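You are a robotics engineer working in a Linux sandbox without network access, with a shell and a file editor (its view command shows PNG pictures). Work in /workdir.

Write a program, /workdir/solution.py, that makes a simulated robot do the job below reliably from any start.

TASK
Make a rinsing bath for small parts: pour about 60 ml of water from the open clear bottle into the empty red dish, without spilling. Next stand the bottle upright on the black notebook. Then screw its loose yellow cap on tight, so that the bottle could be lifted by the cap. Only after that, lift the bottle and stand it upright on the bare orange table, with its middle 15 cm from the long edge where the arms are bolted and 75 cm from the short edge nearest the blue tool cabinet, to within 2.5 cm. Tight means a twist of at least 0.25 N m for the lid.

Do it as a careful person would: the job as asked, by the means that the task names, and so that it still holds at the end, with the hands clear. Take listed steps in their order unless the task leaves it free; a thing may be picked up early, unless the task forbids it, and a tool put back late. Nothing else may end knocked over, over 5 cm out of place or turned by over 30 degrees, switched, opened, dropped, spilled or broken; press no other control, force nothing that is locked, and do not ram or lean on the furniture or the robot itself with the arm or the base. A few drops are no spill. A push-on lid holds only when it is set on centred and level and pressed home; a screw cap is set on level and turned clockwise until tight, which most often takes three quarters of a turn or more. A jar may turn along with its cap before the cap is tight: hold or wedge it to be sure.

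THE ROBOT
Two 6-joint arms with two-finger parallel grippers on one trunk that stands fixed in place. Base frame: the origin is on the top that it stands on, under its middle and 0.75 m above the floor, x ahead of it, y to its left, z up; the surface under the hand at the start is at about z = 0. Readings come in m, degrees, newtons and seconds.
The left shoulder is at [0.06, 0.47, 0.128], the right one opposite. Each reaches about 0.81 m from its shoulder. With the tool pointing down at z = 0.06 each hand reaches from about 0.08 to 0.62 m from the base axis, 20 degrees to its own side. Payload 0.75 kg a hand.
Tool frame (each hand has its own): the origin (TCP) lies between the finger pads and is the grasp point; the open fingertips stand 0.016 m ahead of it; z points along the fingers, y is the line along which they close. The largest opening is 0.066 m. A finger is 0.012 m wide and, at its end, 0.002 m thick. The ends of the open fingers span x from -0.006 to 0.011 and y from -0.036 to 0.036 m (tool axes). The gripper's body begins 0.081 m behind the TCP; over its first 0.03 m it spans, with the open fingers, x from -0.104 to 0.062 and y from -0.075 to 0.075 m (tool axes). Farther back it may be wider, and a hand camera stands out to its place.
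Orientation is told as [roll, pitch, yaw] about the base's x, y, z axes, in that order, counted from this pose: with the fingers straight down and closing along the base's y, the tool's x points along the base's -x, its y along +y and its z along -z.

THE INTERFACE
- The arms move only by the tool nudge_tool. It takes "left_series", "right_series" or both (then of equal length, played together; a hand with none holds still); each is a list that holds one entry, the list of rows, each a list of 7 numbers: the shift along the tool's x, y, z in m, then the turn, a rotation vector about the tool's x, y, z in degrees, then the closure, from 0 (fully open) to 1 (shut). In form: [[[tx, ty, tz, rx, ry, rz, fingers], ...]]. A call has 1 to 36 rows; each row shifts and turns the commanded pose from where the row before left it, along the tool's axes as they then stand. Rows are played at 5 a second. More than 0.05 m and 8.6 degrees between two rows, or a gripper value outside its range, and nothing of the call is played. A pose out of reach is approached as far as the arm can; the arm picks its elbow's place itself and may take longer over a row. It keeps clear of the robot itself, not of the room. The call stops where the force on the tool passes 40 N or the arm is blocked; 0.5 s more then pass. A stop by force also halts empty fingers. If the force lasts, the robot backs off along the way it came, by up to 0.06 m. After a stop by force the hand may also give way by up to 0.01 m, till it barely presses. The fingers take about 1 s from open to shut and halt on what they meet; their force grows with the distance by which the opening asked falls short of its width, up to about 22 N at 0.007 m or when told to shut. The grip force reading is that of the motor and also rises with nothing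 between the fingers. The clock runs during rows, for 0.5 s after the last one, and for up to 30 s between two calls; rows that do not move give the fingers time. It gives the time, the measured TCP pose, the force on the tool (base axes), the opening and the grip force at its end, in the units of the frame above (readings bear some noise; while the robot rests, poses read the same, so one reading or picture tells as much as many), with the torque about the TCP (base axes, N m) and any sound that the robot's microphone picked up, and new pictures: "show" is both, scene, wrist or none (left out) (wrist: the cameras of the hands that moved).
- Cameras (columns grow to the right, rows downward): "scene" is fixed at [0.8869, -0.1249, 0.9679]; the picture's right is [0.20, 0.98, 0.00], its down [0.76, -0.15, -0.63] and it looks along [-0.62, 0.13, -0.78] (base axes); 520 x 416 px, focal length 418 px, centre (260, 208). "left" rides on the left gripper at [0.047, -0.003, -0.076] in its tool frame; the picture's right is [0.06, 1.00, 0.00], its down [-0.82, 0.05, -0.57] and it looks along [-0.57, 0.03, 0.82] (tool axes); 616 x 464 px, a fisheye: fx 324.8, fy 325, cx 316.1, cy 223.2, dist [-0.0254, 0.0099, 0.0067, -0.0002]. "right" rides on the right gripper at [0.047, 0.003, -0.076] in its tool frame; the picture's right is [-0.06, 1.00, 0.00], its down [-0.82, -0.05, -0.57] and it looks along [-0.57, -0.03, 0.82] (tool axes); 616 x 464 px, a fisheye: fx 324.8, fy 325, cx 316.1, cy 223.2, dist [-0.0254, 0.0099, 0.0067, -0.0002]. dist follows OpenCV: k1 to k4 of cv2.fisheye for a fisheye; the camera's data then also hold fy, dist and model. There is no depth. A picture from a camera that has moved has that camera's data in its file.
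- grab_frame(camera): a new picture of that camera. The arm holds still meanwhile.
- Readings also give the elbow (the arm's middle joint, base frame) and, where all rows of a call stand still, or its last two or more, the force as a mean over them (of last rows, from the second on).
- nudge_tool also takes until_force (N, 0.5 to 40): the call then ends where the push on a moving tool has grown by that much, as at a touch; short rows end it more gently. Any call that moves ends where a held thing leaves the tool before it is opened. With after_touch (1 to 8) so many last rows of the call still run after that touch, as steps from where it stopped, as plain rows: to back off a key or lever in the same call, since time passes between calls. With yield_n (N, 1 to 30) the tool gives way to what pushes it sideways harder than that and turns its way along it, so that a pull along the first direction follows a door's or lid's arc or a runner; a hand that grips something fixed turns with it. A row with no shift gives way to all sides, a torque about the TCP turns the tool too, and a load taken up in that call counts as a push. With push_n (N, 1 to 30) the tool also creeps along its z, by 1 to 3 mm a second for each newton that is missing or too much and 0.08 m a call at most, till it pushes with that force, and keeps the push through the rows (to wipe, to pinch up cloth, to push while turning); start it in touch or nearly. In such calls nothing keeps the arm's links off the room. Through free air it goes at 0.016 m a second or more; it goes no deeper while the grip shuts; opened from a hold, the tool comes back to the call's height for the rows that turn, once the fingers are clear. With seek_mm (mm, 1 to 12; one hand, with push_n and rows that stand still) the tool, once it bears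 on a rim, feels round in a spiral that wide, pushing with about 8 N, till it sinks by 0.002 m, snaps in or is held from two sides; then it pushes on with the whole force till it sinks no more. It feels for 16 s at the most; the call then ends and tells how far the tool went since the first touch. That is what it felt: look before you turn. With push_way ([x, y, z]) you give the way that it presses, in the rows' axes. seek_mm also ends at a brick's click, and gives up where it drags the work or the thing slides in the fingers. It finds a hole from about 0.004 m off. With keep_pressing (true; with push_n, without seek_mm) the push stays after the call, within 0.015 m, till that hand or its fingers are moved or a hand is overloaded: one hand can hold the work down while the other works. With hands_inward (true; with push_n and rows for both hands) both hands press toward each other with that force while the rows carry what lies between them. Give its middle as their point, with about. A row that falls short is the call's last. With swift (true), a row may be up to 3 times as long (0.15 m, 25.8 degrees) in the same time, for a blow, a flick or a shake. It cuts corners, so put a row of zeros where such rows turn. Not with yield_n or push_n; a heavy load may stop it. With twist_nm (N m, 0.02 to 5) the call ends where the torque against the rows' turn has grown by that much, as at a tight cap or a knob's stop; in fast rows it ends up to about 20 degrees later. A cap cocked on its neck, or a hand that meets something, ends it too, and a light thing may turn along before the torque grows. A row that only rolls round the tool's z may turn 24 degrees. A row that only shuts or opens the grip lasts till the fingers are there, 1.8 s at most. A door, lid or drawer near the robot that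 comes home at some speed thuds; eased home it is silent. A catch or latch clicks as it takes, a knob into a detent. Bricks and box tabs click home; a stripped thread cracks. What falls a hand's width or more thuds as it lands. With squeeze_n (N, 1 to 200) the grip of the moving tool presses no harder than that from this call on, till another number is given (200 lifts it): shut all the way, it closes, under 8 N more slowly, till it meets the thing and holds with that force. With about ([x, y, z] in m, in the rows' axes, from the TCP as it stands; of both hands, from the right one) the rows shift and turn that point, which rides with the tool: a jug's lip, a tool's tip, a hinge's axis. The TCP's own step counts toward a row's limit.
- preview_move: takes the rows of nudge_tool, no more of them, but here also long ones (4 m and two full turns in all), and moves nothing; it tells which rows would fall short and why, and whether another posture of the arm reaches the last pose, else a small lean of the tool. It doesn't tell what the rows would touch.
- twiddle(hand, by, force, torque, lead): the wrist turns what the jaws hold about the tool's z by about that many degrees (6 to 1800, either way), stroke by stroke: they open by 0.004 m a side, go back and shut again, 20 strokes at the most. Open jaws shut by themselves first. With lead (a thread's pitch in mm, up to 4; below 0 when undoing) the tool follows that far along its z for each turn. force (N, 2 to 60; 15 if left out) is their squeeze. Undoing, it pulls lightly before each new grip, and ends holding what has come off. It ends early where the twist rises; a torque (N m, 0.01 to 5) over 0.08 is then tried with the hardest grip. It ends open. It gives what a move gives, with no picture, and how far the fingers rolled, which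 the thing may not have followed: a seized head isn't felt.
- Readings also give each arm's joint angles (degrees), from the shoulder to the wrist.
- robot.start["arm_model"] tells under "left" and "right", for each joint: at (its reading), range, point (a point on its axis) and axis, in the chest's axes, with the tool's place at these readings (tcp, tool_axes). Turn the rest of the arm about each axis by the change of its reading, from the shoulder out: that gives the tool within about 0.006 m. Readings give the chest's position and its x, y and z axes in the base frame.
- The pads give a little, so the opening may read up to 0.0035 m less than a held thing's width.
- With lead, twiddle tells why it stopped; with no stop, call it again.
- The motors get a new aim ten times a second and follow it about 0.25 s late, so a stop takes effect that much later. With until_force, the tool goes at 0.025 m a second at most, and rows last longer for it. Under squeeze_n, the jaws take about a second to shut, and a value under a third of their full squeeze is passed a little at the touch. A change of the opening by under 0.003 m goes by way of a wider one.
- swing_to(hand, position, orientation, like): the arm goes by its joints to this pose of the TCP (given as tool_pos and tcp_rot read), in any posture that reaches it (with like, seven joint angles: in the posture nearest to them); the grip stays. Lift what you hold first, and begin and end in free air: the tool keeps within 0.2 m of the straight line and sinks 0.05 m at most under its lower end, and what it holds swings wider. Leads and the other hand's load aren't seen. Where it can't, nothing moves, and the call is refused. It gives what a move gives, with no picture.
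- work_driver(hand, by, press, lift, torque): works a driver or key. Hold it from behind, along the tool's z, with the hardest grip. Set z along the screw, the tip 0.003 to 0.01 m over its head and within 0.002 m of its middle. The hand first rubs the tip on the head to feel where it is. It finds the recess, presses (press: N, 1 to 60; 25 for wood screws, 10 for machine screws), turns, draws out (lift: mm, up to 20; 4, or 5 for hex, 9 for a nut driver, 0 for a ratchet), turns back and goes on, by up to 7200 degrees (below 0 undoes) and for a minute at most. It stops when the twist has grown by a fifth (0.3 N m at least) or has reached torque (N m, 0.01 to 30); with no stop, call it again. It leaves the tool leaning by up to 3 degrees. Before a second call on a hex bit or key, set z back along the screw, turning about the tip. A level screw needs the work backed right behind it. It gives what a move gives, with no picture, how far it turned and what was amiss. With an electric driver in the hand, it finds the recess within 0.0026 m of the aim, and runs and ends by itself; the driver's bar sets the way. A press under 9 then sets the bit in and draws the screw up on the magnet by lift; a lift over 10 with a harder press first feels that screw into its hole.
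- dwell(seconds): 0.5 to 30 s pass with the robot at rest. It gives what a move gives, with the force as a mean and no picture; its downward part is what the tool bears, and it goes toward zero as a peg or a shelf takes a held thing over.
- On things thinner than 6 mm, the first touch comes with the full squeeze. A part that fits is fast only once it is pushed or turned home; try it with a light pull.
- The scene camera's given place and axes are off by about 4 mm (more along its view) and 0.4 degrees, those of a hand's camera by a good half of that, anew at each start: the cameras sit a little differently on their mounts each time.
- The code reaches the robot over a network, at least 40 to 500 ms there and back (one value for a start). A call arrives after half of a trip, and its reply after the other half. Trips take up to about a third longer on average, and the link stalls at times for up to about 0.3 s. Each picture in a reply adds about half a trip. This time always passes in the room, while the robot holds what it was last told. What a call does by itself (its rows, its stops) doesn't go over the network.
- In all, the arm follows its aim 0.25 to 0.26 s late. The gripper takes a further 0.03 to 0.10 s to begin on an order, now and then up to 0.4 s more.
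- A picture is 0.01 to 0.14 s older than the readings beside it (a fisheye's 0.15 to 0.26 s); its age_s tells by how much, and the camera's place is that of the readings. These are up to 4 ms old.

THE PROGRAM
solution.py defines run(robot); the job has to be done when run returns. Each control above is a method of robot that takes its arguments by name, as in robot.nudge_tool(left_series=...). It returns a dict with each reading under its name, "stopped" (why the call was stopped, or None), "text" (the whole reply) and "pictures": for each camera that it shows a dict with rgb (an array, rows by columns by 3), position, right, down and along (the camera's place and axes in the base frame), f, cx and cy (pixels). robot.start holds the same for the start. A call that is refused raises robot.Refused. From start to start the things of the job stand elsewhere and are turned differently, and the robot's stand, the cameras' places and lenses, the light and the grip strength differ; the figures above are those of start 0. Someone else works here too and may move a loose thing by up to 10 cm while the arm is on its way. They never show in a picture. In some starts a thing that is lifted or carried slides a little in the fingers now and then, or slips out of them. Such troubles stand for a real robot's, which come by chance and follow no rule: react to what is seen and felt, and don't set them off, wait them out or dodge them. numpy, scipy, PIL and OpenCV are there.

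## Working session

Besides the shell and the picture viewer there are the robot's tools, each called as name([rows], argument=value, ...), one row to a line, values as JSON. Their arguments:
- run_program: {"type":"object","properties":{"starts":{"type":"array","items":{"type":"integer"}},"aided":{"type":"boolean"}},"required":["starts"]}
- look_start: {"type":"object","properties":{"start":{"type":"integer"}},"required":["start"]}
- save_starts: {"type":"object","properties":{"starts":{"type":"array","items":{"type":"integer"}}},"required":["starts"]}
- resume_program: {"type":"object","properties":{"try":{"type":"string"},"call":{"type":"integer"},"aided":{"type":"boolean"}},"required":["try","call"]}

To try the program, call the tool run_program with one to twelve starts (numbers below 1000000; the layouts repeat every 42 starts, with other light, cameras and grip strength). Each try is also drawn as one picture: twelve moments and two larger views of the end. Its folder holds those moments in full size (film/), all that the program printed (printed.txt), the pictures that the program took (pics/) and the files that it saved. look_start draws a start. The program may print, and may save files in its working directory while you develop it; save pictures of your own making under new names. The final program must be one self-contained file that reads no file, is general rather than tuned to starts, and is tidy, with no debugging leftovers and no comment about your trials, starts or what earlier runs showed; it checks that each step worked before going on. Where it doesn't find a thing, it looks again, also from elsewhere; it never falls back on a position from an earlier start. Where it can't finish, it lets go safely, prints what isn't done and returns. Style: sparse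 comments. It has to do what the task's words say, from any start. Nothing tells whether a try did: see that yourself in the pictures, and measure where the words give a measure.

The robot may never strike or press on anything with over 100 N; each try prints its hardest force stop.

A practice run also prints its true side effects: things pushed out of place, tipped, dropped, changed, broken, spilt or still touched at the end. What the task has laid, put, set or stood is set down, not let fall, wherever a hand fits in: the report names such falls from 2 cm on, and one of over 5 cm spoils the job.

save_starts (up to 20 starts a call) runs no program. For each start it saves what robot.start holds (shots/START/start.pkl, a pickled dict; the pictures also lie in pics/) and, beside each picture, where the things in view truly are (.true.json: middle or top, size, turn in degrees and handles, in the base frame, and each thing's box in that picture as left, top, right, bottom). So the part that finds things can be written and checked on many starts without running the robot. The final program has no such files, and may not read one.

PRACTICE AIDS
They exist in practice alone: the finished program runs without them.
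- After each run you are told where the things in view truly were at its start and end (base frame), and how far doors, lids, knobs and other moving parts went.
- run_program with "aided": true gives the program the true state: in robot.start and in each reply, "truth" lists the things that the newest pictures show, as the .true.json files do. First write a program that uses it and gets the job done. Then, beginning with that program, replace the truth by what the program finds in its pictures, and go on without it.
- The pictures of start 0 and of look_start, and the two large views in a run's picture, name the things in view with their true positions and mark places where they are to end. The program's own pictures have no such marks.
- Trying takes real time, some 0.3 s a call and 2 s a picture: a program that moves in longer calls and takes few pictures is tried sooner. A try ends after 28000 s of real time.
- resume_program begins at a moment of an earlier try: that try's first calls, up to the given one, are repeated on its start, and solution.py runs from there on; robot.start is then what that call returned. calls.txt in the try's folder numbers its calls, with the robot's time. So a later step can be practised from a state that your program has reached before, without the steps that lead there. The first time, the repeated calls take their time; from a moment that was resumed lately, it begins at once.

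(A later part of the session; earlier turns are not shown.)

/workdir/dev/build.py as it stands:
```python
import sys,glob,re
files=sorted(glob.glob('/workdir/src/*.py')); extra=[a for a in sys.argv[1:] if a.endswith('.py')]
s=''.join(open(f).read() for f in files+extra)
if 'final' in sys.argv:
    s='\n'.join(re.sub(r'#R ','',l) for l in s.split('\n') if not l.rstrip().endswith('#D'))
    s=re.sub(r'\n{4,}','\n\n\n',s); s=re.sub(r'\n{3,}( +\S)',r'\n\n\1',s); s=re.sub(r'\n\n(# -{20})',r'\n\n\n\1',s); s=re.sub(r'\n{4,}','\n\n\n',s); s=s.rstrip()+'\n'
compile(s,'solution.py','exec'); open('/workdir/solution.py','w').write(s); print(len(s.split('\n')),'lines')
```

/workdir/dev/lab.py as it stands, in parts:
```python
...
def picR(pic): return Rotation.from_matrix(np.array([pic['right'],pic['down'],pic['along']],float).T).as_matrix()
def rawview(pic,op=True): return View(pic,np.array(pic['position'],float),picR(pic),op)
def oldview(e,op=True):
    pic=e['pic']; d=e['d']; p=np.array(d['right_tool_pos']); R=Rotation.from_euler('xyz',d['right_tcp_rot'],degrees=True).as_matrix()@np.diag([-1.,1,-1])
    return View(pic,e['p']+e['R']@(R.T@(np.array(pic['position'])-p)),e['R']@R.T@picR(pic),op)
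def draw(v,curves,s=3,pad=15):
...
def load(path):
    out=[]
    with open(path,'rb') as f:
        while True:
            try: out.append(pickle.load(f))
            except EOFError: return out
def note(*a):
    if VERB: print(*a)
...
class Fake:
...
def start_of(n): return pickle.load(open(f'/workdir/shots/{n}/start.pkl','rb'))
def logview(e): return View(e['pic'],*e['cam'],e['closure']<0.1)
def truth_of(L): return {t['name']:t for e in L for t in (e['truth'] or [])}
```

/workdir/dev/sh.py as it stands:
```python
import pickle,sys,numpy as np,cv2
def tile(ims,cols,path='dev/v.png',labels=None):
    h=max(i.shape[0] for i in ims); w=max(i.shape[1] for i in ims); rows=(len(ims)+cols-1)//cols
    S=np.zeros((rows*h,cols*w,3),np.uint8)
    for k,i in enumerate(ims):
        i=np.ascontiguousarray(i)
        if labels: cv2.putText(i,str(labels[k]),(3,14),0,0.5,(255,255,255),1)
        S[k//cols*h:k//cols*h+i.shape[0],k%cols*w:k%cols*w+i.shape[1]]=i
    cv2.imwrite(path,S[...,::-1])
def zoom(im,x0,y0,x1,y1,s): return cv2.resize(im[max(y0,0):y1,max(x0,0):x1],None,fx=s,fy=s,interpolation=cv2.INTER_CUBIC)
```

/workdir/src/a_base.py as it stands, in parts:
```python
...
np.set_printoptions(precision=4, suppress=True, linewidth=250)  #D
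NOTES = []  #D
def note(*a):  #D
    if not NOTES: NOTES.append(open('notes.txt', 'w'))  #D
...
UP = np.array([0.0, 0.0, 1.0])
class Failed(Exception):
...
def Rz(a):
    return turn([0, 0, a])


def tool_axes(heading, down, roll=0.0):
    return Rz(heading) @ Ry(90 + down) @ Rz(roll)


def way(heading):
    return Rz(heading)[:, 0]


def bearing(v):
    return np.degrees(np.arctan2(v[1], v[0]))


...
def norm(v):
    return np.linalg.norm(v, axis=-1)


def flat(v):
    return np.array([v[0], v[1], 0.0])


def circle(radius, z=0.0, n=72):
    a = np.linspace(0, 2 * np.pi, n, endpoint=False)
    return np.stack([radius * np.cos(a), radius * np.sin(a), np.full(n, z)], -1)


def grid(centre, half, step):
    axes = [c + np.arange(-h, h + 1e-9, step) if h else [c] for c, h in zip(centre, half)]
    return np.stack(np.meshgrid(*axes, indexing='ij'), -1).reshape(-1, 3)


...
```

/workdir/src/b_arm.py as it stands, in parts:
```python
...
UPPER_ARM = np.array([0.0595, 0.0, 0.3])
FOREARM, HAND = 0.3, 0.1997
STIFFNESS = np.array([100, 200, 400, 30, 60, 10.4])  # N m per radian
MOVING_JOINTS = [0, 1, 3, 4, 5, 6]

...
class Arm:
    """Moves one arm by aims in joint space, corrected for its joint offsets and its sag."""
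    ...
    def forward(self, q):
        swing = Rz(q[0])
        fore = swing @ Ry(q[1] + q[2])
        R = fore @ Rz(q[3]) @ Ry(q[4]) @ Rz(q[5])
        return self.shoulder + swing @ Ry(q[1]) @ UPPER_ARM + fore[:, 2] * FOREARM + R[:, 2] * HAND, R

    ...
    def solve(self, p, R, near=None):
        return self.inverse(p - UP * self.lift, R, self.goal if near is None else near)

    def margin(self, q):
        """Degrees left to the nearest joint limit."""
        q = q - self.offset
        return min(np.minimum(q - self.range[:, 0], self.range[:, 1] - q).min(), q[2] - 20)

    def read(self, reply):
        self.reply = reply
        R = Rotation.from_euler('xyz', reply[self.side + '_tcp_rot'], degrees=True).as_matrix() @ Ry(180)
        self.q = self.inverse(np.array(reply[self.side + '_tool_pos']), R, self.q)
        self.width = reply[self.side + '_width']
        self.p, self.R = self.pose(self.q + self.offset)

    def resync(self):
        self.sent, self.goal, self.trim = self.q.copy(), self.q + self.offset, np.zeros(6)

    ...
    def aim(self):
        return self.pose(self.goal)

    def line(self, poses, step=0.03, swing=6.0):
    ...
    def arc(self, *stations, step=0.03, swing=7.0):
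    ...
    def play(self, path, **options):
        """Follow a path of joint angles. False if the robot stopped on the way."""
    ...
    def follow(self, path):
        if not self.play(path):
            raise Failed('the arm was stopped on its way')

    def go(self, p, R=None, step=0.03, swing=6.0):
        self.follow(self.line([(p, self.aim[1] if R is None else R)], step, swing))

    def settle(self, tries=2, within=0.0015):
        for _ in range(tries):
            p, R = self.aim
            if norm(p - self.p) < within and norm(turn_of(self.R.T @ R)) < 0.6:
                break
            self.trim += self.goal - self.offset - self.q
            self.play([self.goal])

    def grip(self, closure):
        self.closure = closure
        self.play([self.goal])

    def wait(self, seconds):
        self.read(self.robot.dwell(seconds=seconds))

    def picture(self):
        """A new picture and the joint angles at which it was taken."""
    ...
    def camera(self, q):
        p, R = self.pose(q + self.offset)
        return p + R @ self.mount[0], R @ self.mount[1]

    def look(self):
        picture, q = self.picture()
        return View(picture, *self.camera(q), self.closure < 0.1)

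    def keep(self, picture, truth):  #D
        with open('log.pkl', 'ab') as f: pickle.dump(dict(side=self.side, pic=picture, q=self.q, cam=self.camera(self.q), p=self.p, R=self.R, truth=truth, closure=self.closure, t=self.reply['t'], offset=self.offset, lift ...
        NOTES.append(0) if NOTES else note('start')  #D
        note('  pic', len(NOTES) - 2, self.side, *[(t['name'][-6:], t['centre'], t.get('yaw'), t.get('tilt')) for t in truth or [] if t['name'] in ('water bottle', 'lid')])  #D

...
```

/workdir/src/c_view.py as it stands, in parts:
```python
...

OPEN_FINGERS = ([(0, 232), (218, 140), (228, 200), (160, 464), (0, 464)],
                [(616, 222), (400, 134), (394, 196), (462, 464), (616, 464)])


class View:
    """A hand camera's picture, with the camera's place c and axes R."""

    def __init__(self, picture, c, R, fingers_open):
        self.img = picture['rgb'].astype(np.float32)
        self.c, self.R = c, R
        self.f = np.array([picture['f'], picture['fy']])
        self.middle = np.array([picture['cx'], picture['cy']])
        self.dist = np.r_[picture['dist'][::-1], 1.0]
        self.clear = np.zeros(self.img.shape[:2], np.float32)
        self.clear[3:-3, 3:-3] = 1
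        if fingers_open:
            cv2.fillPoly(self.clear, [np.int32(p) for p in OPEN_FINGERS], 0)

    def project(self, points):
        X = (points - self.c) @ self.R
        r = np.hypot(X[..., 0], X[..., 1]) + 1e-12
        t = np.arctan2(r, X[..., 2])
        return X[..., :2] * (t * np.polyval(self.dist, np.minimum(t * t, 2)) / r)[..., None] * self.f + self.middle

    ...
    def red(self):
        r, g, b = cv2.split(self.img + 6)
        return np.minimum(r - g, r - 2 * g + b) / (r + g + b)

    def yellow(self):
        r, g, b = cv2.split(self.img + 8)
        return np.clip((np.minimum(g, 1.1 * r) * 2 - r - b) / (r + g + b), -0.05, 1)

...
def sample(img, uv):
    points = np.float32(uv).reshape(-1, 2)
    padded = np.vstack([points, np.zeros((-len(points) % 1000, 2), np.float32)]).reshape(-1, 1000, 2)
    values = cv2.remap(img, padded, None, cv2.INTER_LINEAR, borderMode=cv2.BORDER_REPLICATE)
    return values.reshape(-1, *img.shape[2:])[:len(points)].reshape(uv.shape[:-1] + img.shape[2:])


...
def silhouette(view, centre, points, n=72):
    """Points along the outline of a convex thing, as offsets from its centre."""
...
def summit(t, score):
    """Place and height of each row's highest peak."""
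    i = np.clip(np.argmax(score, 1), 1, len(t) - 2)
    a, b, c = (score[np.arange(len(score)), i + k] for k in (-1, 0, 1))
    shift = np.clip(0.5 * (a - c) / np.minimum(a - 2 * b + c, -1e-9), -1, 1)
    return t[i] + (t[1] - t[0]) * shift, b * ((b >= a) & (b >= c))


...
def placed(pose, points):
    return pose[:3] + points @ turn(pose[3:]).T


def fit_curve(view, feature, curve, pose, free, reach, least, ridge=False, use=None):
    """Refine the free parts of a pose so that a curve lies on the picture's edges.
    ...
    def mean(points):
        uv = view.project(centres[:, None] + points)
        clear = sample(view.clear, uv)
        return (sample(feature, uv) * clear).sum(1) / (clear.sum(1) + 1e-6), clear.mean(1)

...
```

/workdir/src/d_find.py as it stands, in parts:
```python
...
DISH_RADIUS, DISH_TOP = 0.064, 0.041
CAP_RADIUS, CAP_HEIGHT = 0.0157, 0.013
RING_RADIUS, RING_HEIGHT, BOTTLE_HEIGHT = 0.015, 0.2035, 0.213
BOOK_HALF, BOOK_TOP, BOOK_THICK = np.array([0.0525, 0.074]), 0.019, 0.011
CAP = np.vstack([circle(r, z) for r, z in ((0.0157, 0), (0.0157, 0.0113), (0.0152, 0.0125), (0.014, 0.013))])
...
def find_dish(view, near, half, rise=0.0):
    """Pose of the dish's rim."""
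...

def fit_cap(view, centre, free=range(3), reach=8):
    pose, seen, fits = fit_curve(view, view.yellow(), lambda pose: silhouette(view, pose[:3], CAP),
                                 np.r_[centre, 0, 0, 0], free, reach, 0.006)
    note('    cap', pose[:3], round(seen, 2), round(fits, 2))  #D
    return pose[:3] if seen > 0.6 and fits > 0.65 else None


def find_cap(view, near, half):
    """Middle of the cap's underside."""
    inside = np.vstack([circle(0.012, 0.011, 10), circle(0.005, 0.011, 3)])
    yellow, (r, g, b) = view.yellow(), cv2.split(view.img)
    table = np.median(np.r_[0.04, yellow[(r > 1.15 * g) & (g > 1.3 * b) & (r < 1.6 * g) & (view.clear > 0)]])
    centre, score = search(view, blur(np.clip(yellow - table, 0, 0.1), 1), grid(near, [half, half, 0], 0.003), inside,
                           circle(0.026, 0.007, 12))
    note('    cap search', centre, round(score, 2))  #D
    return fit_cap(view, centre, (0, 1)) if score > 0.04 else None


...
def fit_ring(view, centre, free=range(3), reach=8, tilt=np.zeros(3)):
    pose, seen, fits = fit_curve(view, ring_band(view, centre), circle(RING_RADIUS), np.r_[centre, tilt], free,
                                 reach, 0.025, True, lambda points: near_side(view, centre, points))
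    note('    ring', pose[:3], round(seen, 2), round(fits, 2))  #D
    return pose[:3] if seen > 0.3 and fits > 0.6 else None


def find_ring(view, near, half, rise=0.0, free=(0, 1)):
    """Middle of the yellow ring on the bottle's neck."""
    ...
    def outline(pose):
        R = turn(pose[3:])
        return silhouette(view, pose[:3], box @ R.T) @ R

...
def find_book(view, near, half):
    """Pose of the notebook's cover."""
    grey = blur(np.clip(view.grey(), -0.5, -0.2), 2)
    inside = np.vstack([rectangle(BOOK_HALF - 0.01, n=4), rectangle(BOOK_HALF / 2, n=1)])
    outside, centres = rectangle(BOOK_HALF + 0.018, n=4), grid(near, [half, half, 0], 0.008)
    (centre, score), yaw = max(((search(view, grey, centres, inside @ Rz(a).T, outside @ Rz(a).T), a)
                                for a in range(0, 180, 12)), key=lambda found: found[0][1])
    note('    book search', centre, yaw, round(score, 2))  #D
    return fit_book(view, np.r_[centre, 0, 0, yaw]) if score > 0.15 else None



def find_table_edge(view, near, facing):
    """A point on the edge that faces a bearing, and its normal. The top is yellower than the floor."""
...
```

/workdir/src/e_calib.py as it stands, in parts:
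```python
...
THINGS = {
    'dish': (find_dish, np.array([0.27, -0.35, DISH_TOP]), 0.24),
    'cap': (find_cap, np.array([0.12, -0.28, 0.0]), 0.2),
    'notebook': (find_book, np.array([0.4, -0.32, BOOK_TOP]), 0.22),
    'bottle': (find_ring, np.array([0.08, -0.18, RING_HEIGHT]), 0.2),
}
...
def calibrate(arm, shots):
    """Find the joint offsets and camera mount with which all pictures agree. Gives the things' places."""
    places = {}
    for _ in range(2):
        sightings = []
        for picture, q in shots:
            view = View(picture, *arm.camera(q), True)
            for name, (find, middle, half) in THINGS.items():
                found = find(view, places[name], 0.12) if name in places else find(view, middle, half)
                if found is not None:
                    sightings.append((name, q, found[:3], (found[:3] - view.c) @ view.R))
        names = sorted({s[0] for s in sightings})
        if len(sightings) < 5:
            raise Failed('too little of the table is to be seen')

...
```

```bash
cd /workdir && python - <<'E'
import re
def sub(f,a,b,n=1):
    s=open(f).read(); assert a in s,(f,a); open(f,'w').write(s.replace(a,b) if n==0 else s.replace(a,b,n))
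f='src/c_view.py'
sub(f,'''OPEN_FINGERS = ([(0, 232), (218, 140), (228, 200), (160, 464), (0, 464)],
                [(616, 222), (400, 134), (394, 196), (462, 464), (616, 464)])
''','''OPEN_FINGERS = np.array([[(0, 232), (218, 140), (228, 200), (160, 464), (0, 464)],
                         [(616, 222), (400, 134), (394, 196), (462, 464), (616, 464)]])
HALF_SHUT_FINGERS = np.array([[(0, 255), (255, 148), (264, 195), (235, 464), (0, 464)],
                              [(616, 245), (365, 143), (358, 192), (388, 464), (616, 464)]])
''')
sub(f,'def __init__(self, picture, c, R, fingers_open):','def __init__(self, picture, c, R, width=OPEN):')
sub(f,'''        if fingers_open:
            cv2.fillPoly(self.clear, [np.int32(p) for p in OPEN_FINGERS], 0)
''','''        cv2.fillPoly(self.clear, np.int32(HALF_SHUT_FINGERS + (OPEN_FINGERS - HALF_SHUT_FINGERS) * (2 * width / OPEN - 1)), 0)

    def hide(self, points):
        """Leave out what lies behind a convex thing."""
        cv2.fillConvexPoly(self.clear, cv2.convexHull(np.int32(self.project(points))), 0)
        return self
''')
f='src/b_arm.py'
sub(f,"FOREARM, HAND = 0.3, 0.1997\n","FOREARM, HAND = 0.3, 0.1997\nOPEN, FINGERTIP = 0.066, 0.016\n")
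sub(f,"return View(picture, *self.camera(q), self.closure < 0.1)","return View(picture, *self.camera(q), self.width)")
sub(f,"closure=self.closure, t=","closure=self.closure, width=self.width, tag=TAG[0], t=")
sub(f,"    def margin(self, q):",'''    def facing(self, p, down=90.0, roll=0.0):
        """Joint angles with the tool at p, pointing away from the shoulder and down."""
        heading = bearing(p - self.shoulder)
        return self.solve(p, tool_axes(heading, down, roll), np.array([heading, 0, 90, 0, 100, roll]))

    def sideways(self, p, down):
        """Joint angles with the tool at p, turned to the left far enough for the wrist to stay off the shoulder."""
        radial = bearing(p - self.shoulder)
        for heading in radial + np.arange(40, 120, 5):
            if norm(flat(p - self.shoulder) - way(heading) * HAND) > 0.16:
                break
        return self.solve(p, tool_axes(heading, down), np.array([radial, 0, 130, 100, 80, -120]))

    def polar(self, radius, heading, z):
        return flat(self.shoulder) + way(heading) * radius + UP * z

    def margin(self, q):''')
sub(f,"    def grip(self, closure):",'''    def steer(self, p, within=0.0004):
        """Bring the tool closely to p. It comes in the same way each time, so that friction holds it back alike."""
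        R = self.aim[1]
        back = self.solve(p + UP * 0.012 + way(bearing(p - self.shoulder) + 90) * 0.004, R)
        goal = self.solve(p, R)
        for _ in range(7):
            self.follow([back, back, (back + goal) / 2, goal])
            if norm(flat(p - self.p)) < within and abs(p[2] - self.p[2]) < 3 * within:
                break
            self.trim += self.solve(2 * p - self.p, R) - goal

    def roll(self, angle, swing=8.0):
        return self.arc(np.r_[self.goal[:5], angle], swing=swing)

    def touch_down(self, depth, step=0.002):
        """Go down until the tool stops following. False if it met nothing."""
        heights = [self.p[2]]
        for _ in range(int(depth / step)):
            self.go(self.aim[0] - UP * step)
            heights.append(self.p[2])
            if len(heights) > 3 and heights[-4] - heights[-1] < 1.3 * step:
                return True
        return False

    def lean(self, newtons):
        """Press down that much harder by winding up the joints' springs, which keeps the tool in its place."""
        z = self.forward(self.q)[0][2]
        levers = np.array([z - self.forward(self.q + np.degrees(1e-4) * e)[0][2] for e in np.eye(6)]) / 1e-4
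        self.trim += np.degrees(levers * newtons / STIFFNESS)
        return self.play([self.goal] * 2)

    def grip(self, closure):''')
sub('src/a_base.py','NOTES = []  #D\n','NOTES = []; TAG = [\'\']  #D\ndef tag(t): TAG[0] = t; note(\'==\', t)  #D\n')
sub('src/e_calib.py',"View(picture, *arm.camera(q), True)","View(picture, *arm.camera(q))")
f='src/d_find.py'
sub(f,"if score > 0.15 else None","if score > 0.2 else None")
sub(f,'''def find_cap(view, near, half):''','''def fit_cap_top(view, centre):
    """The cap on the bottle, by the upper part of its outline."""
    pose, seen, fits = fit_curve(view, view.yellow(), lambda pose: silhouette(view, pose[:3], CAP),
                                 np.r_[centre, 0, 0, 0], (0, 1), 10, 0.006, use=lambda p: p[:, 2] > centre[2] + 0.002)
    note('    cap top', pose[:3], round(seen, 2), round(fits, 2))  #D
    return pose[:3] if seen > 0.3 and fits > 0.65 else None


def find_cap(view, near, half):''')
sub(f,'''def fit_cap(view, centre''','''def water_in(view, rim):
    """Millilitres in the dish, from where the water's edge stands on its far wall."""
    angles = np.radians(bearing(rim[:3] - view.c) + np.linspace(-50, 50, 101))[:, None]
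    z = np.arange(-0.036, -0.008, 0.0002)
    radius = 0.0625 + 0.26 * z
    wall = np.stack([radius * np.cos(angles), radius * np.sin(angles), z + 0 * angles], -1)
    rise = gaussian_filter1d(np.median(sample(view.red(), view.project(placed(rim, wall))), 0), 4, order=1)
    level, strength = summit(z, rise[None])
    note('    water', np.round(level * 1000, 2), np.round(strength * 1000, 2))  #D
    return (level[0] + 0.0311) * 1e4 if strength[0] > 0.0037 else 0.0


def fit_cap(view, centre''')
E
cat > src/f_job.py <<'E'


# ---------------------------------------------------------------- the job

VOLUME = 60.0
FROM_LONG_EDGE, FROM_SHORT_EDGE = 0.15, 0.75
TIGHT = 0.25

# Places of the hand for looking: distance and bearing from the shoulder, height, pitch and roll.
LOOKOUTS = [(0.22, 15, 0.33, 103, 0), (0.2, 35, 0.29, 105, 0), (0.33, 25, 0.33, 90, -140), (0.28, 55, 0.35, 100, -60),
            (0.24, 75, 0.33, 100, 60), (0.22, 82, 0.35, 100, 0), (0.2, 100, 0.37, 100, 0)]
CORNER_LOOKOUTS = [(0.33, -95, 0.33, 100, 0), (0.34, -88, 0.28, 92, 0)]
TRAVEL_HEIGHT = 0.3
GRIP_HEIGHT, GRIP_PITCH = 0.1, 15.0
CAP_GRIP = 0.0185
RIM_ABOVE_RING, SEAT_ABOVE_RING = 0.0095, 0.0035
BOTTLE = np.vstack([circle(0.035, z, 24) for z in np.arange(-GRIP_HEIGHT, 0.11, 0.02)])


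class Job:
    def __init__(self, robot):
        self.robot = robot
        self.arm, self.eye = Arm(robot, 'right'), Arm(robot, 'left')
        self.places, self.goal = {}, None
        self.held, self.taken_from = None, None
        self.cap_in_hand = None

    # ---- looking

    def lookout(self, radius, heading, z, down, roll):
        return self.arm.facing(self.arm.polar(radius, heading, z), down, roll)

    def overlook(self, point):
        arm = self.arm
        far = norm(flat(point - arm.shoulder))
        radius = np.clip(far, 0.2, 0.3)
        down = min(np.degrees(np.arctan2(0.33 - point[2], far - radius)) + 10, 105)
        return self.lookout(radius, bearing(point - arm.shoulder), 0.33, down, 0)

    def look_from(self, q):
        self.arm.follow(self.arm.arc(q))
        return self.arm.look()

    def locate(self, name):
        tag('locate ' + name)  #D
        find, middle, _ = THINGS[name]
        near = self.places.get(name, middle)
        for q in [self.overlook(near)] + [self.lookout(*place) for place in LOOKOUTS]:
            found = find(self.look_from(q), near, 0.2)
            if found is not None and norm(found[:3] - near) > 0.03:
                found = find(self.look_from(self.overlook(found[:3])), found[:3], 0.03)
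            if found is not None:
                self.places[name] = found[:3]
                return found
        raise Failed(f'the {name} is not to be seen')

    def pinpoint(self, fit, guess, rolls):
        """Place of a thing under the hand, from pictures at several rolls. Also trues up the camera's mount."""
        arm, rows, sides = self.arm, [], []
        for angle in rolls:
            arm.follow(arm.roll(angle))
            view = self.look()
            found = fit(view, guess)
            if found is None:
                raise Failed('a thing under the hand went out of sight')
            across = np.linalg.svd((found - view.c)[None])[2][1:]
            rows.append(np.c_[across, -across @ arm.R[:, 1]])
            sides.append(across @ view.c)
        x, misfit = np.linalg.lstsq(np.vstack(rows), np.concatenate(sides), rcond=None)[:2]
        note('pinpoint', x, np.sqrt(misfit))  #D
        if misfit[0] > 0.002 ** 2 or abs(x[2] - guess[2]) > 0.015:
            raise Failed('the pictures of a thing under the hand disagree')
        arm.mount = (arm.mount[0] + [0, x[3], 0], arm.mount[1])
        return x[:3]

    def look(self):
        arm = self.arm
        view = arm.look()
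        if self.held == 'cap':
            view.hide(arm.p + (self.cap_in_hand + CAP * [1.04, 1.04, -1]) @ arm.R.T)
        if self.held == 'bottle':
            view.hide(arm.p + BOTTLE @ tool_axes(0, GRIP_PITCH) @ arm.R.T)
        return view

    def survey(self):
        tag('survey')  #D
        arm, shots = self.arm, []
        for place in CORNER_LOOKOUTS[:1] + LOOKOUTS:
            arm.follow(arm.arc(self.lookout(*place)))
            shots.append(arm.picture())
        self.places = calibrate(arm, shots[1:])
        long = self.table_edge(shots[-2], LOOKOUTS[:3:-1], arm.shoulder + [-0.17, 0.25, 0], 180)
        short = self.table_edge(shots[0], CORNER_LOOKOUTS[::-1], arm.shoulder + [0, -0.5, 0], -90)
        self.goal = np.linalg.solve([long[1], short[1], UP],
                                    [long[0] @ long[1] - FROM_LONG_EDGE, short[0] @ short[1] - FROM_SHORT_EDGE, 0])
        note('goal', self.goal)  #D

    def table_edge(self, shot, lookouts, near, facing):
        edge = find_table_edge(View(shot[0], *self.arm.camera(shot[1])), flat(near), facing)
        for place in lookouts:
            edge = edge or find_table_edge(self.look_from(self.lookout(*place)), flat(near), facing)
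        if edge is None:
            raise Failed('an edge of the table is not to be seen')
        return edge

    # ---- the open bottle

    def take_bottle(self):
        arm = self.arm
        ring = self.locate('bottle')
        tag('take bottle')  #D
        foot = ring - UP * RING_HEIGHT
        grasp = arm.sideways(foot + UP * GRIP_HEIGHT, GRIP_PITCH)
        R = arm.pose(grasp)[1]
        heading = bearing(R[:, 2])
        arm.follow(arm.arc(arm.solve(foot - way(heading) * 0.11 + UP * 0.28, tool_axes(heading, 30), grasp)))
        for back, height, leeway in ((0.11, 0.2, 0.04), (0.045, 0.185, 0.02), (0.0, 0.18, 0.008)):
            arm.go(foot - way(heading) * back + UP * height, R, step=0.015)
            arm.settle()
            ring = find_ring(arm.look(), foot + UP * RING_HEIGHT, leeway, 0.008, range(3))
            if ring is None:
                raise Failed('the bottle is not where it was seen')
            foot = np.r_[ring[:2], foot[2]]
        arm.go(foot + UP * 0.15, step=0.008)
        arm.settle()
        arm.go(foot + UP * GRIP_HEIGHT, step=0.006)
        arm.settle(1, 0.003)
        arm.grip(1)
        if not 0.055 < arm.width < 0.0645:
            raise Failed('the fingers did not close on the bottle')
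        self.held, self.taken_from = 'bottle', foot
        arm.look()  #D
        arm.go(foot + UP * (GRIP_HEIGHT + 0.08), step=0.01)
        arm.look()  #D

    def stand_bottle(self, foot):
        tag('stand bottle')  #D
        arm = self.arm
        R = arm.pose(arm.sideways(foot + UP * GRIP_HEIGHT, GRIP_PITCH))[1]
        arm.go(flat(foot) + UP * (GRIP_HEIGHT + 0.085), R, 0.015, 3)
        arm.go(foot + UP * (GRIP_HEIGHT + 0.045), step=0.01)
        arm.settle()
        arm.look()  #D
        arm.go(foot + UP * (GRIP_HEIGHT + 0.025), step=0.006)
        if not arm.touch_down(0.06):
            raise Failed('the bottle met nothing to stand on')
        arm.go(arm.aim[0] + UP * 0.004)
        self.places['bottle'] = np.r_[arm.p[:2], foot[2] + RING_HEIGHT]
        arm.grip(0)
        self.held = None
        self.back_away()

    def back_away(self):
        """Take the open hand up and away from what stands between or under its fingers."""
        arm = self.arm
        p, R = arm.aim
        if R[2, 2] > -0.5:
            heading = bearing(R[:, 2])
            arm.go(p - R[:, 2] * 0.06, step=0.008)
            arm.go(flat(p) - way(heading) * 0.09 + UP * TRAVEL_HEIGHT, tool_axes(heading, 35))
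        elif p[2] < TRAVEL_HEIGHT - 0.02:
            arm.go(p + UP * 0.02, step=0.008)
            arm.go(flat(p) + UP * (TRAVEL_HEIGHT - 0.015))

    # ---- pouring

    def tilt_over(self, dish, tilts, swing=3.0):
        """Tilt the bottle with its mouth over the dish and its foot clear of the table."""
        heading = bearing(dish - self.arm.shoulder) + 75
        spot = dish - way(heading) * (BOTTLE_HEIGHT - GRIP_HEIGHT + 0.015) + UP * 0.057
        self.arm.follow(self.arm.line([(spot + UP * GRIP_HEIGHT * max(np.cos(np.radians(tilt)) - 0.2, 0),
                                        tool_axes(heading, GRIP_PITCH + tilt)) for tilt in tilts], 0.015, swing))

    def watch_dish(self, dish):
        """Bring the left hand's camera up to the dish."""
        eye = self.eye
        heading = bearing(dish - eye.shoulder)
        for down, distance in ((50, 0.22), (44, 0.24), (38, 0.26), (36, 0.28), (36, 0.31), (36, 0.35), (36, 0.4)):
            R = tool_axes(heading, down)
            p = dish - way(heading) * distance + UP * 0.58 * distance - R @ eye.mount[0]
            q = eye.facing(p, down)
            if eye.margin(q) > 4:
                break
        folded = [np.r_[heading, eye.home[1:]]] if abs(eye.goal[2] - eye.home[2]) < 3 else []
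        eye.follow(eye.arc(*folded, q))

    def stop_watching(self):
        eye = self.eye
        eye.follow(eye.arc(np.r_[eye.goal[0], eye.home[1:]], eye.home))

    def see_dish(self, near):
        view = self.eye.look()
        rim = find_dish(view, near, 0.14, 0.03)
        if rim is None:
            raise Failed('the dish is not to be seen from the left hand')
        return view, rim

    def pour(self):
        arm = self.arm
        dish = self.locate('dish')[:3]
        dish[2] = DISH_TOP
        self.take_bottle()
        tag('pour')  #D
        self.tilt_over(dish, (15, 40, 55, 68))
        arm.settle()
        arm.look()  #D
        self.watch_dish(dish)
        tilt = 79.0
        volume = water_in(*self.see_dish(dish))
        while volume < VOLUME - 5:
            if tilt > 105:
                raise Failed('no water comes')
            self.tilt_over(dish, [tilt], 2)
            arm.wait(3)
            note('TILT', tilt, round(np.degrees(np.arctan2(-arm.R[2, 2], -arm.R[2, 0])) - GRIP_PITCH, 2))  #D
            self.tilt_over(dish, [tilt - 7], 2)
            arm.wait(4)
            volume = water_in(*self.see_dish(dish))
            note('VOLUME', round(volume, 1))  #D
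            tilt += 2.0 if volume < 8 else np.clip((VOLUME - volume) / 22, 0.3, 2)
        arm.look()  #D
        self.tilt_over(dish, (68, 55, 45))
        self.stop_watching()
        self.volume = volume

    # ---- the notebook

    def stand_on_notebook(self):
        arm = self.arm
        book = self.book
        arm.look()  #D
        spots = placed(book, grid([0, 0, 0], [0.008, 0.028, 0], 0.004))
        crowding = np.maximum(spots[:, 1] - self.goal[1] + 0.07, 0) + np.maximum(norm((spots - arm.shoulder)[:, :2]) - 0.42, 0)
        spot = spots[np.argmin(crowding + 0.3 * norm(spots - book[:3]))]
        note('spot', spot, book)  #D
        self.stand_bottle(spot)
        ring = self.locate('bottle')
        if np.any(np.abs((ring - book[:3]) @ Rz(book[5]))[:2] > BOOK_HALF - 0.025):
            raise Failed('the bottle is not well on the notebook')

    # ---- the cap

    def take_cap(self):
        arm = self.arm
        cap = self.locate('cap')
        tag('take cap')  #D
        arm.follow(arm.arc(arm.facing(cap + UP * 0.25), arm.facing(cap + UP * 0.15), arm.facing(cap + UP * 0.07)))
        arm.settle(1, 0.004)
        cap = find_cap(arm.look(), cap, 0.03)
        if cap is None:
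            raise Failed('the cap is not where it was seen')
        cap = self.pinpoint(fit_cap, cap, (70, -70, 0))
        arm.go(cap + UP * (CAP_GRIP + 0.015), step=0.015)
        for _ in range(3):
            arm.steer(cap + UP * CAP_GRIP)
            cap = fit_cap(arm.look(), cap, (0, 1))
            if cap is None:
                raise Failed('the cap is not where it was seen')
            self.cap_in_hand = (cap - arm.p) @ arm.R
            note('cap in hand', self.cap_in_hand)  #D
            if norm(self.cap_in_hand[:2]) < 0.0009:
                break
        arm.grip(1)
        if not 0.027 < arm.width < 0.034:
            raise Failed('the fingers did not close on the cap')
        self.held, self.taken_from = 'cap', cap
        arm.look()  #D
        arm.go(cap + UP * 0.06, step=0.01)
        arm.follow(arm.arc(arm.facing(cap + UP * 0.17), arm.facing(flat(cap) + UP * TRAVEL_HEIGHT)))
        arm.look()  #D

    def seat_cap(self):
        arm, ring = self.arm, self.places['bottle']
        tag('seat cap')  #D
        hover = UP * (0.045 + CAP_GRIP)
        arm.follow(arm.arc(arm.facing(ring + hover, roll=80)))
        arm.settle(1, 0.004)
        ring = find_ring(self.look(), ring, 0.03)
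        if ring is None:
            raise Failed('the bottle is not where it was seen')
        arm.go(ring + hover)
        ring = self.places['bottle'] = self.pinpoint(fit_ring, ring, (80, -40, -160))
        self.cap_in_hand[1] = 0
        for _ in range(4):
            for _ in range(3):
                arm.steer(ring + UP * (RIM_ABOVE_RING + 0.005) - arm.R @ self.cap_in_hand)
                seen = fit_ring(self.look(), ring, (0, 1), 5)
                ring = ring if seen is None else seen
                note('off', np.round((ring - arm.p - arm.R @ self.cap_in_hand) @ arm.R * 1000, 2))  #D
                if norm(flat(ring - arm.p - arm.R @ self.cap_in_hand)) < 0.0006:
                    break
            arm.touch_down(0.02, 0.0015)
            arm.look()  #D
            note('HEIGHT', np.round((arm.p + arm.R @ self.cap_in_hand - ring) * 1000, 1))  #D
            if (arm.p + arm.R @ self.cap_in_hand - ring)[2] < (RIM_ABOVE_RING + SEAT_ABOVE_RING) / 2 - 0.001:
                return
            arm.go(arm.aim[0] + UP * 0.02, step=0.005)
        raise Failed('the cap does not go over the neck')

    def screw_on(self):
        arm = self.arm
        self.take_cap()
        self.seat_cap()
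        tag('screw')  #D
        arm.lean(5)
        for angle in range(-120, 161, 40):
            arm.follow(arm.roll(angle, 5))
            if arm.twist > 0.15:
                break
        arm.look()  #D
        self.places['cap'] = arm.p + arm.R @ self.cap_in_hand
        note('HEIGHT', np.round((self.places['cap'] - self.places['bottle']) * 1000, 1))  #D
        arm.lean(-10)
        arm.grip(0.25)
        self.held = None

    def centre_over_cap(self, height):
        arm, cap = self.arm, self.places['cap']
        for _ in range(4):
            arm.steer(cap + UP * height)
            cap = fit_cap_top(arm.look(), cap)
            if cap is None:
                raise Failed('the cap is not to be seen on the bottle')
            self.places['cap'] = cap
            if norm(flat(cap - arm.p)) < 0.0008:
                break

    def tighten(self):
        """Turn the cap with the fingertips pressed on its top: the same push holds the bottle on the notebook."""
        tag('tighten')  #D
        arm = self.arm
        above = CAP_HEIGHT + FINGERTIP + 0.006
        arm.go(self.places['cap'] + UP * (above + 0.008), step=0.008)
        arm.follow(arm.roll(-170))
        idle = []
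        for angle in (-160, -150, -140):
            arm.follow(arm.roll(angle, 3))
            idle.append(arm.twist)
        self.centre_over_cap(above)
        arm.grip(0.65)
        if not arm.touch_down(0.018):
            raise Failed('the fingers did not meet the cap')
        arm.look()  #D
        twists = []
        for push in [12, 10, 6, 4] + [3] * 4:
            if not arm.lean(push):
                break
            if not arm.play(arm.roll(arm.goal[5] + 24, 3)):
                break
            twists.append(arm.twist - np.mean(idle))
            note('TWIST', round(twists[-1], 3))  #D
            if twists[-1] > TIGHT + 0.07:
                break
        arm.look()  #D
        arm.resync()
        arm.go(arm.p + UP * 0.012, step=0.004)
        arm.grip(0.25)
        if max(twists, default=0) < TIGHT + 0.03:
            raise Failed('the cap is not tight')

    # ---- the closed bottle

    def carry(self):
        tag('carry')  #D
        arm = self.arm
        arm.go(self.places['cap'] + UP * 0.045, step=0.008)
        arm.follow(arm.roll(0))
        self.centre_over_cap(0.035)
        cap = self.places['cap']
        arm.go(cap + UP * 0.006, step=0.006)
        arm.grip(1)
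        if not 0.027 < arm.width < 0.035:
            raise Failed('the fingers did not close on the cap')
        hang = arm.p[2] - BOOK_TOP
        self.held = 'closed bottle'
        arm.look()  #D
        arm.go(flat(cap) + UP * (hang + 0.075), step=0.008)
        arm.look()  #D
        over = self.goal + UP * (hang + 0.07)
        arm.go(over, arm.pose(arm.facing(over))[1], 0.015, 3)
        arm.settle()
        arm.look()  #D
        arm.go(self.goal + UP * (hang + 0.015), step=0.008)
        if not arm.touch_down(0.04):
            raise Failed('the bottle met nothing to stand on')
        arm.go(arm.aim[0] + UP * 0.004)
        arm.grip(0)
        self.held = None
        self.back_away()
        arm.look()  #D

    def finish(self):
        self.arm.follow(self.arm.arc(self.arm.home))


def run(robot):
    job = Job(robot)
    try:
        job.survey()
        job.book = job.locate('notebook')
        job.pour()
        job.stand_on_notebook()
        job.screw_on()
        job.tighten()
        job.carry()
        job.finish()
        print('ok', round(job.volume))
    except Failed as e:
        job.arm.look()
        print('FAILED', TAG, e)
E
python - <<'E'
def sub(f,a,b):
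    s=open(f).read(); assert a in s,(f,a); open(f,'w').write(s.replace(a,b,1))
sub('/workdir/src/b_arm.py',"        self.width = reply[self.side + '_width']\n","        self.width, self.twist = reply[self.side + '_width'], reply[self.side + '_ft_torque'][2]\n")
sub('/workdir/dev/lab.py',"def logview(e): return View(e['pic'],*e['cam'],e['closure']<0.1)","def logview(e): return View(e['pic'],*e['cam'],e.get('width',0.066))")
sub('/workdir/dev/lab.py',"picR(pic),op)\ndef oldview","picR(pic))\ndef oldview")
sub('/workdir/dev/lab.py',"e['R']@R.T@picR(pic),op)","e['R']@R.T@picR(pic),d['right_width'])")
E
python dev/build.py
cat > dev/e7.py <<'E'
from lab import *
L=pickle.load(open('runs/011_start0/log.pkl','rb')); M=pickle.load(open('runs/010_start0/log.pkl','rb')); N=pickle.load(open('runs/018_start0/log.pkl','rb'))
ims=[]
for e in (L[5],L[8],M[46],N[1]):
    v=oldview(e)
    if e is M[46]: v.hide(e['p']+BOTTLE@tool_axes(0,15)@e['R'].T)
    im=v.img.copy(); im[cv2.morphologyEx(v.clear,cv2.MORPH_GRADIENT,np.ones((2,2)))>0]=(0,255,0); ims.append(np.uint8(im))
tile(ims,2)
E
python dev/e7.py
```

```text
1042 lines
```

View /workdir/dev/v.png

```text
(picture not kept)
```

```bash
cd /workdir && ls src && cat > dev/dry.py <<'E'
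from lab import *
import lab,json,types
G=lab.__dict__
def layout(n):
    T={}
    for f in glob.glob(f'shots/{n}/pics/*.true.json'):
        d=json.load(open(f))
        for t in (d if isinstance(d,list) else d.get('things',d)): T[t['name']]=t
    sh=np.r_[np.array(T['rear port wheel']['centre'][:2])-[0.404,-0.09],0] if 'rear port wheel' in T else np.array([-0.05,0.05,0])
    return dict(sh=sh,bottle=np.r_[T['water bottle']['centre'][:2],RING_HEIGHT],cap=np.array([0.08,-0.3,0])+sh,dish=np.r_[T['red parts dish']['centre'][:2],DISH_TOP],notebook=np.r_[T['notebook']['centre'][:2],BOOK_TOP,0,0,T['notebook']['yaw']])
def hand_pts(w):
    P=[[x,y,z] for x in np.linspace(-0.104,0.062,5) for y in np.linspace(-0.075,0.075,5) for z in (-0.081,-0.111)]
    for u in np.linspace(0,1,5):
        P+=[[x,s*(w/2+0.003+u*(0.072-w/2)),0.016-u*0.097] for s in (-1,1) for x in (-0.006-0.02*u,0.011+0.02*u)]
    P+=[[0.04*np.cos(a),0.04*np.sin(a),z] for a in range(6) for z in (-0.15,-0.2)]
    return np.array(P)
def cyl(P,c,r,z0,z1):
    dr=norm(P[:,:2]-c[:2])-r; dz=np.maximum(z0-P[:,2],P[:,2]-z1)
    return np.where((dr>0)&(dz>0),np.hypot(dr,dz),np.maximum(dr,dz)).min()
W={};LOG=[]
def play(s,path,**o):
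    for q in path:
        s.goal=s.q=s.sent=q; s.p,s.R=s.pose(q); s.width=0.066*(1-s.closure); s.twist=0.4 if TAG[0]=='tighten' and W.get('lean') else 0
        if s.closure==1: s.width=0.06 if s.R[2,2]>-0.5 or J.held=='bottle' else 0.0305
        P=s.p+hand_pts(s.width)@s.R.T; B=None
        if s.side=='right' and J.held=='bottle': B=s.p+np.vstack([circle(r,z-0.1,12) for r,z in ((0.032,0),(0.032,0.05),(0.032,0.1),(0.03,0.145),(0.013,0.213))])@tool_axes(0,15)@s.R.T
        if s.side=='right' and J.held=='closed bottle': B=s.p+np.vstack([circle(r,z-0.2125,12) for r,z in ((0.032,0),(0.032,0.05),(0.032,0.1),(0.03,0.145))])
        A=P if B is None else np.vstack([P,B])
        wc=np.array([0.404,-0.09,0.178])+W['sh']
        d=dict(margin=s.margin(q)/100,q5=abs(q[4])/100,pole=cyl(A,np.zeros(3),0.018,0,2),wheel=cyl((A-wc)[:,[1,2,0]],np.zeros(3),0.115,-0.045,0.045),dish=cyl(A,W['dish'],0.064,0,0.041),
           base=min(cyl(A,s.shoulder,0.11,0,0.03),cyl(A,s.shoulder,0.05,0,0.17)))
        if B is None and J.held!='cap': d['bottle']=min(cyl(P[:50],W['bottle'],0.032,0,W['bottle'][2]+0.01),0.02+cyl(P[50:],W['bottle'],0.015,0,W['bottle'][2]+0.01))
        if B is not None and TAG[0]=='pour': d['floor']=B[:,2].min()
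        LOG.append((s.side[0]+' '+TAG[0],d))
    return True
Arm.play=play; Arm.wait=lambda s,t:None
class V:
    def hide(s,p): return s
Arm.look=lambda s:V(); Arm.picture=lambda s:(None,s.q)
def td(s,depth,step=0.002):
    s.go(s.aim[0]-UP*min(depth/2,0.025))
    if TAG[0]=='stand bottle': W['bottle']=np.r_[s.p[:2],RING_HEIGHT+BOOK_TOP]
    if TAG[0]=='seat cap': s.go(s.aim[0]-UP*0.002)
    if TAG[0]=='carry': W['bottle']=np.r_[s.p[:2],RING_HEIGHT]
    return True
Arm.touch_down=td
def lean(s,n): W['lean']=TAG[0]=='tighten'; return True
Arm.lean=lean
G['calibrate']=lambda arm,shots:{k:W[k][:3].copy() for k in THINGS}
for k in THINGS: THINGS[k]=((lambda k:lambda *a,**kw:W[k].copy())(k),)+THINGS[k][1:]
G['find_ring']=G['fit_ring']=THINGS['bottle'][0]; G['find_cap']=G['fit_cap']=THINGS['cap'][0]; G['find_dish']=lambda *a:np.r_[W['dish'],0,0,0]; G['find_book']=THINGS['notebook'][0]
G['fit_cap_top']=lambda v,c:c
def water(v,r): W['ml']=W.get('ml',-15)+15; return W['ml']
G['water_in']=water
Job.table_edge=lambda s,shot,l,near,f:((np.array([-0.1,-1,0])+W['sh']),way(f))
def pin(s,fit,g,rolls):
    for a in rolls: s.arm.follow(s.arm.roll(a))
    return g
Job.pinpoint=pin
oi=Job.__init__
def init(s,r):
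    global J; J=s; oi(s,r)
Job.__init__=init
Fake.Refused=type('Refused',(Exception,),{})
worst={}
for n in range(42):
    W.clear(); W.update(layout(n)); LOG.clear(); print(n,end=' '); run(Fake(start_of(n)))
    for t,d in LOG:
        for k,v in d.items():
            if v<worst.setdefault(t,{}).get(k,(9,))[0]: worst[t][k]=(v,n)
for t,d in worst.items(): print(f'{t:18s}',' '.join(f'{k} {v*100:.1f}({n})' for k,(v,n) in d.items()))
E
python dev/dry.py | tr '\n' ';' | sed 's/;\([rl] \)/\n\1/g'
```

```text
a_base.py
b_arm.py
c_view.py
d_find.py
e_calib.py
f_job.py
0 ok 60;1 ok 60;2 ok 60;3 ok 60;4 ok 60;5 ok 60;6 ok 60;7 ok 60;8 ok 60;9 ok 60;10 ok 60;11 ok 60;12 ok 60;13 ok 60;14 ok 60;15 ok 60;16 ok 60;17 ok 60;18 ok 60;19 ok 60;20 ok 60;21 ok 60;22 ok 60;23 ok 60;24 ok 60;25 ok 60;26 ok 60;27 ok 60;28 ok 60;29 ok 60;30 ok 60;31 ok 60;32 ok 60;33 ok 60;34 ok 60;35 ok 60;36 ok 60;37 ok 60;38 ok 60;39 ok 60;40 ok 60;41 ok 60
r survey           margin -0.7(17) q5 107.7(22) pole 10.6(1) wheel 10.6(9) dish 23.2(0) base 17.5(0) bottle 11.5(8)
r locate notebook  margin -0.1(20) q5 89.6(35) pole 10.1(1) wheel 12.6(8) dish 27.1(33) base 23.4(35) bottle 13.8(8)
r locate dish      margin 7.2(25) q5 95.4(35) pole 21.4(23) wheel 11.3(33) dish 26.6(35) base 20.3(41) bottle 17.2(4)
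r locate bottle    margin 7.1(25) q5 58.1(5) pole 3.4(2) wheel 11.5(11) dish 22.7(1) base 15.8(20) bottle 8.2(18)
r take bottle      margin 8.3(37) q5 62.0(16) pole 4.4(2) wheel 5.9(11) dish 2.0(4) base 3.6(37) bottle 2.1(15)
r pour             margin 14.2(13) q5 61.9(21) pole 7.6(20) wheel 4.0(37) dish 3.0(16) base -1.8(13) floor 4.7(20)
l pour             margin 5.0(13) q5 33.7(23) pole 3.8(14) wheel 1.8(30) dish 10.9(33) base 22.9(26) bottle -2.4(17)
r stand bottle     margin 25.1(20) q5 58.9(5) pole 34.4(23) wheel 2.0(8) dish 1.9(1) base 7.1(20) bottle 3.0(35)
r locate cap       margin 3.3(9) q5 63.5(5) pole 9.1(1) wheel 12.7(11) dish 25.1(35) base 20.2(3) bottle 10.1(20)
r take cap         margin 9.4(9) q5 44.1(18) pole 10.6(25) wheel 16.7(2) dish 3.9(8) base 2.4(9) bottle 11.9(1)
r seat cap         margin 15.0(1) q5 91.8(20) pole 8.0(28) wheel 3.5(8) dish 19.2(1) base 16.6(24)
r screw            margin 15.0(0) q5 91.8(20) pole 26.2(1) wheel 3.4(8) dish 19.1(1) base 19.6(20)
r tighten          margin 5.0(1) q5 93.0(20) pole 25.9(1) wheel 3.7(8) dish 19.9(1) base 20.2(20) bottle 2.3(30)
r carry            margin 7.2(4) q5 84.9(18) pole 6.1(22) wheel 1.9(8) dish 2.8(1) base 7.3(7) bottle 2.4(25);
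```

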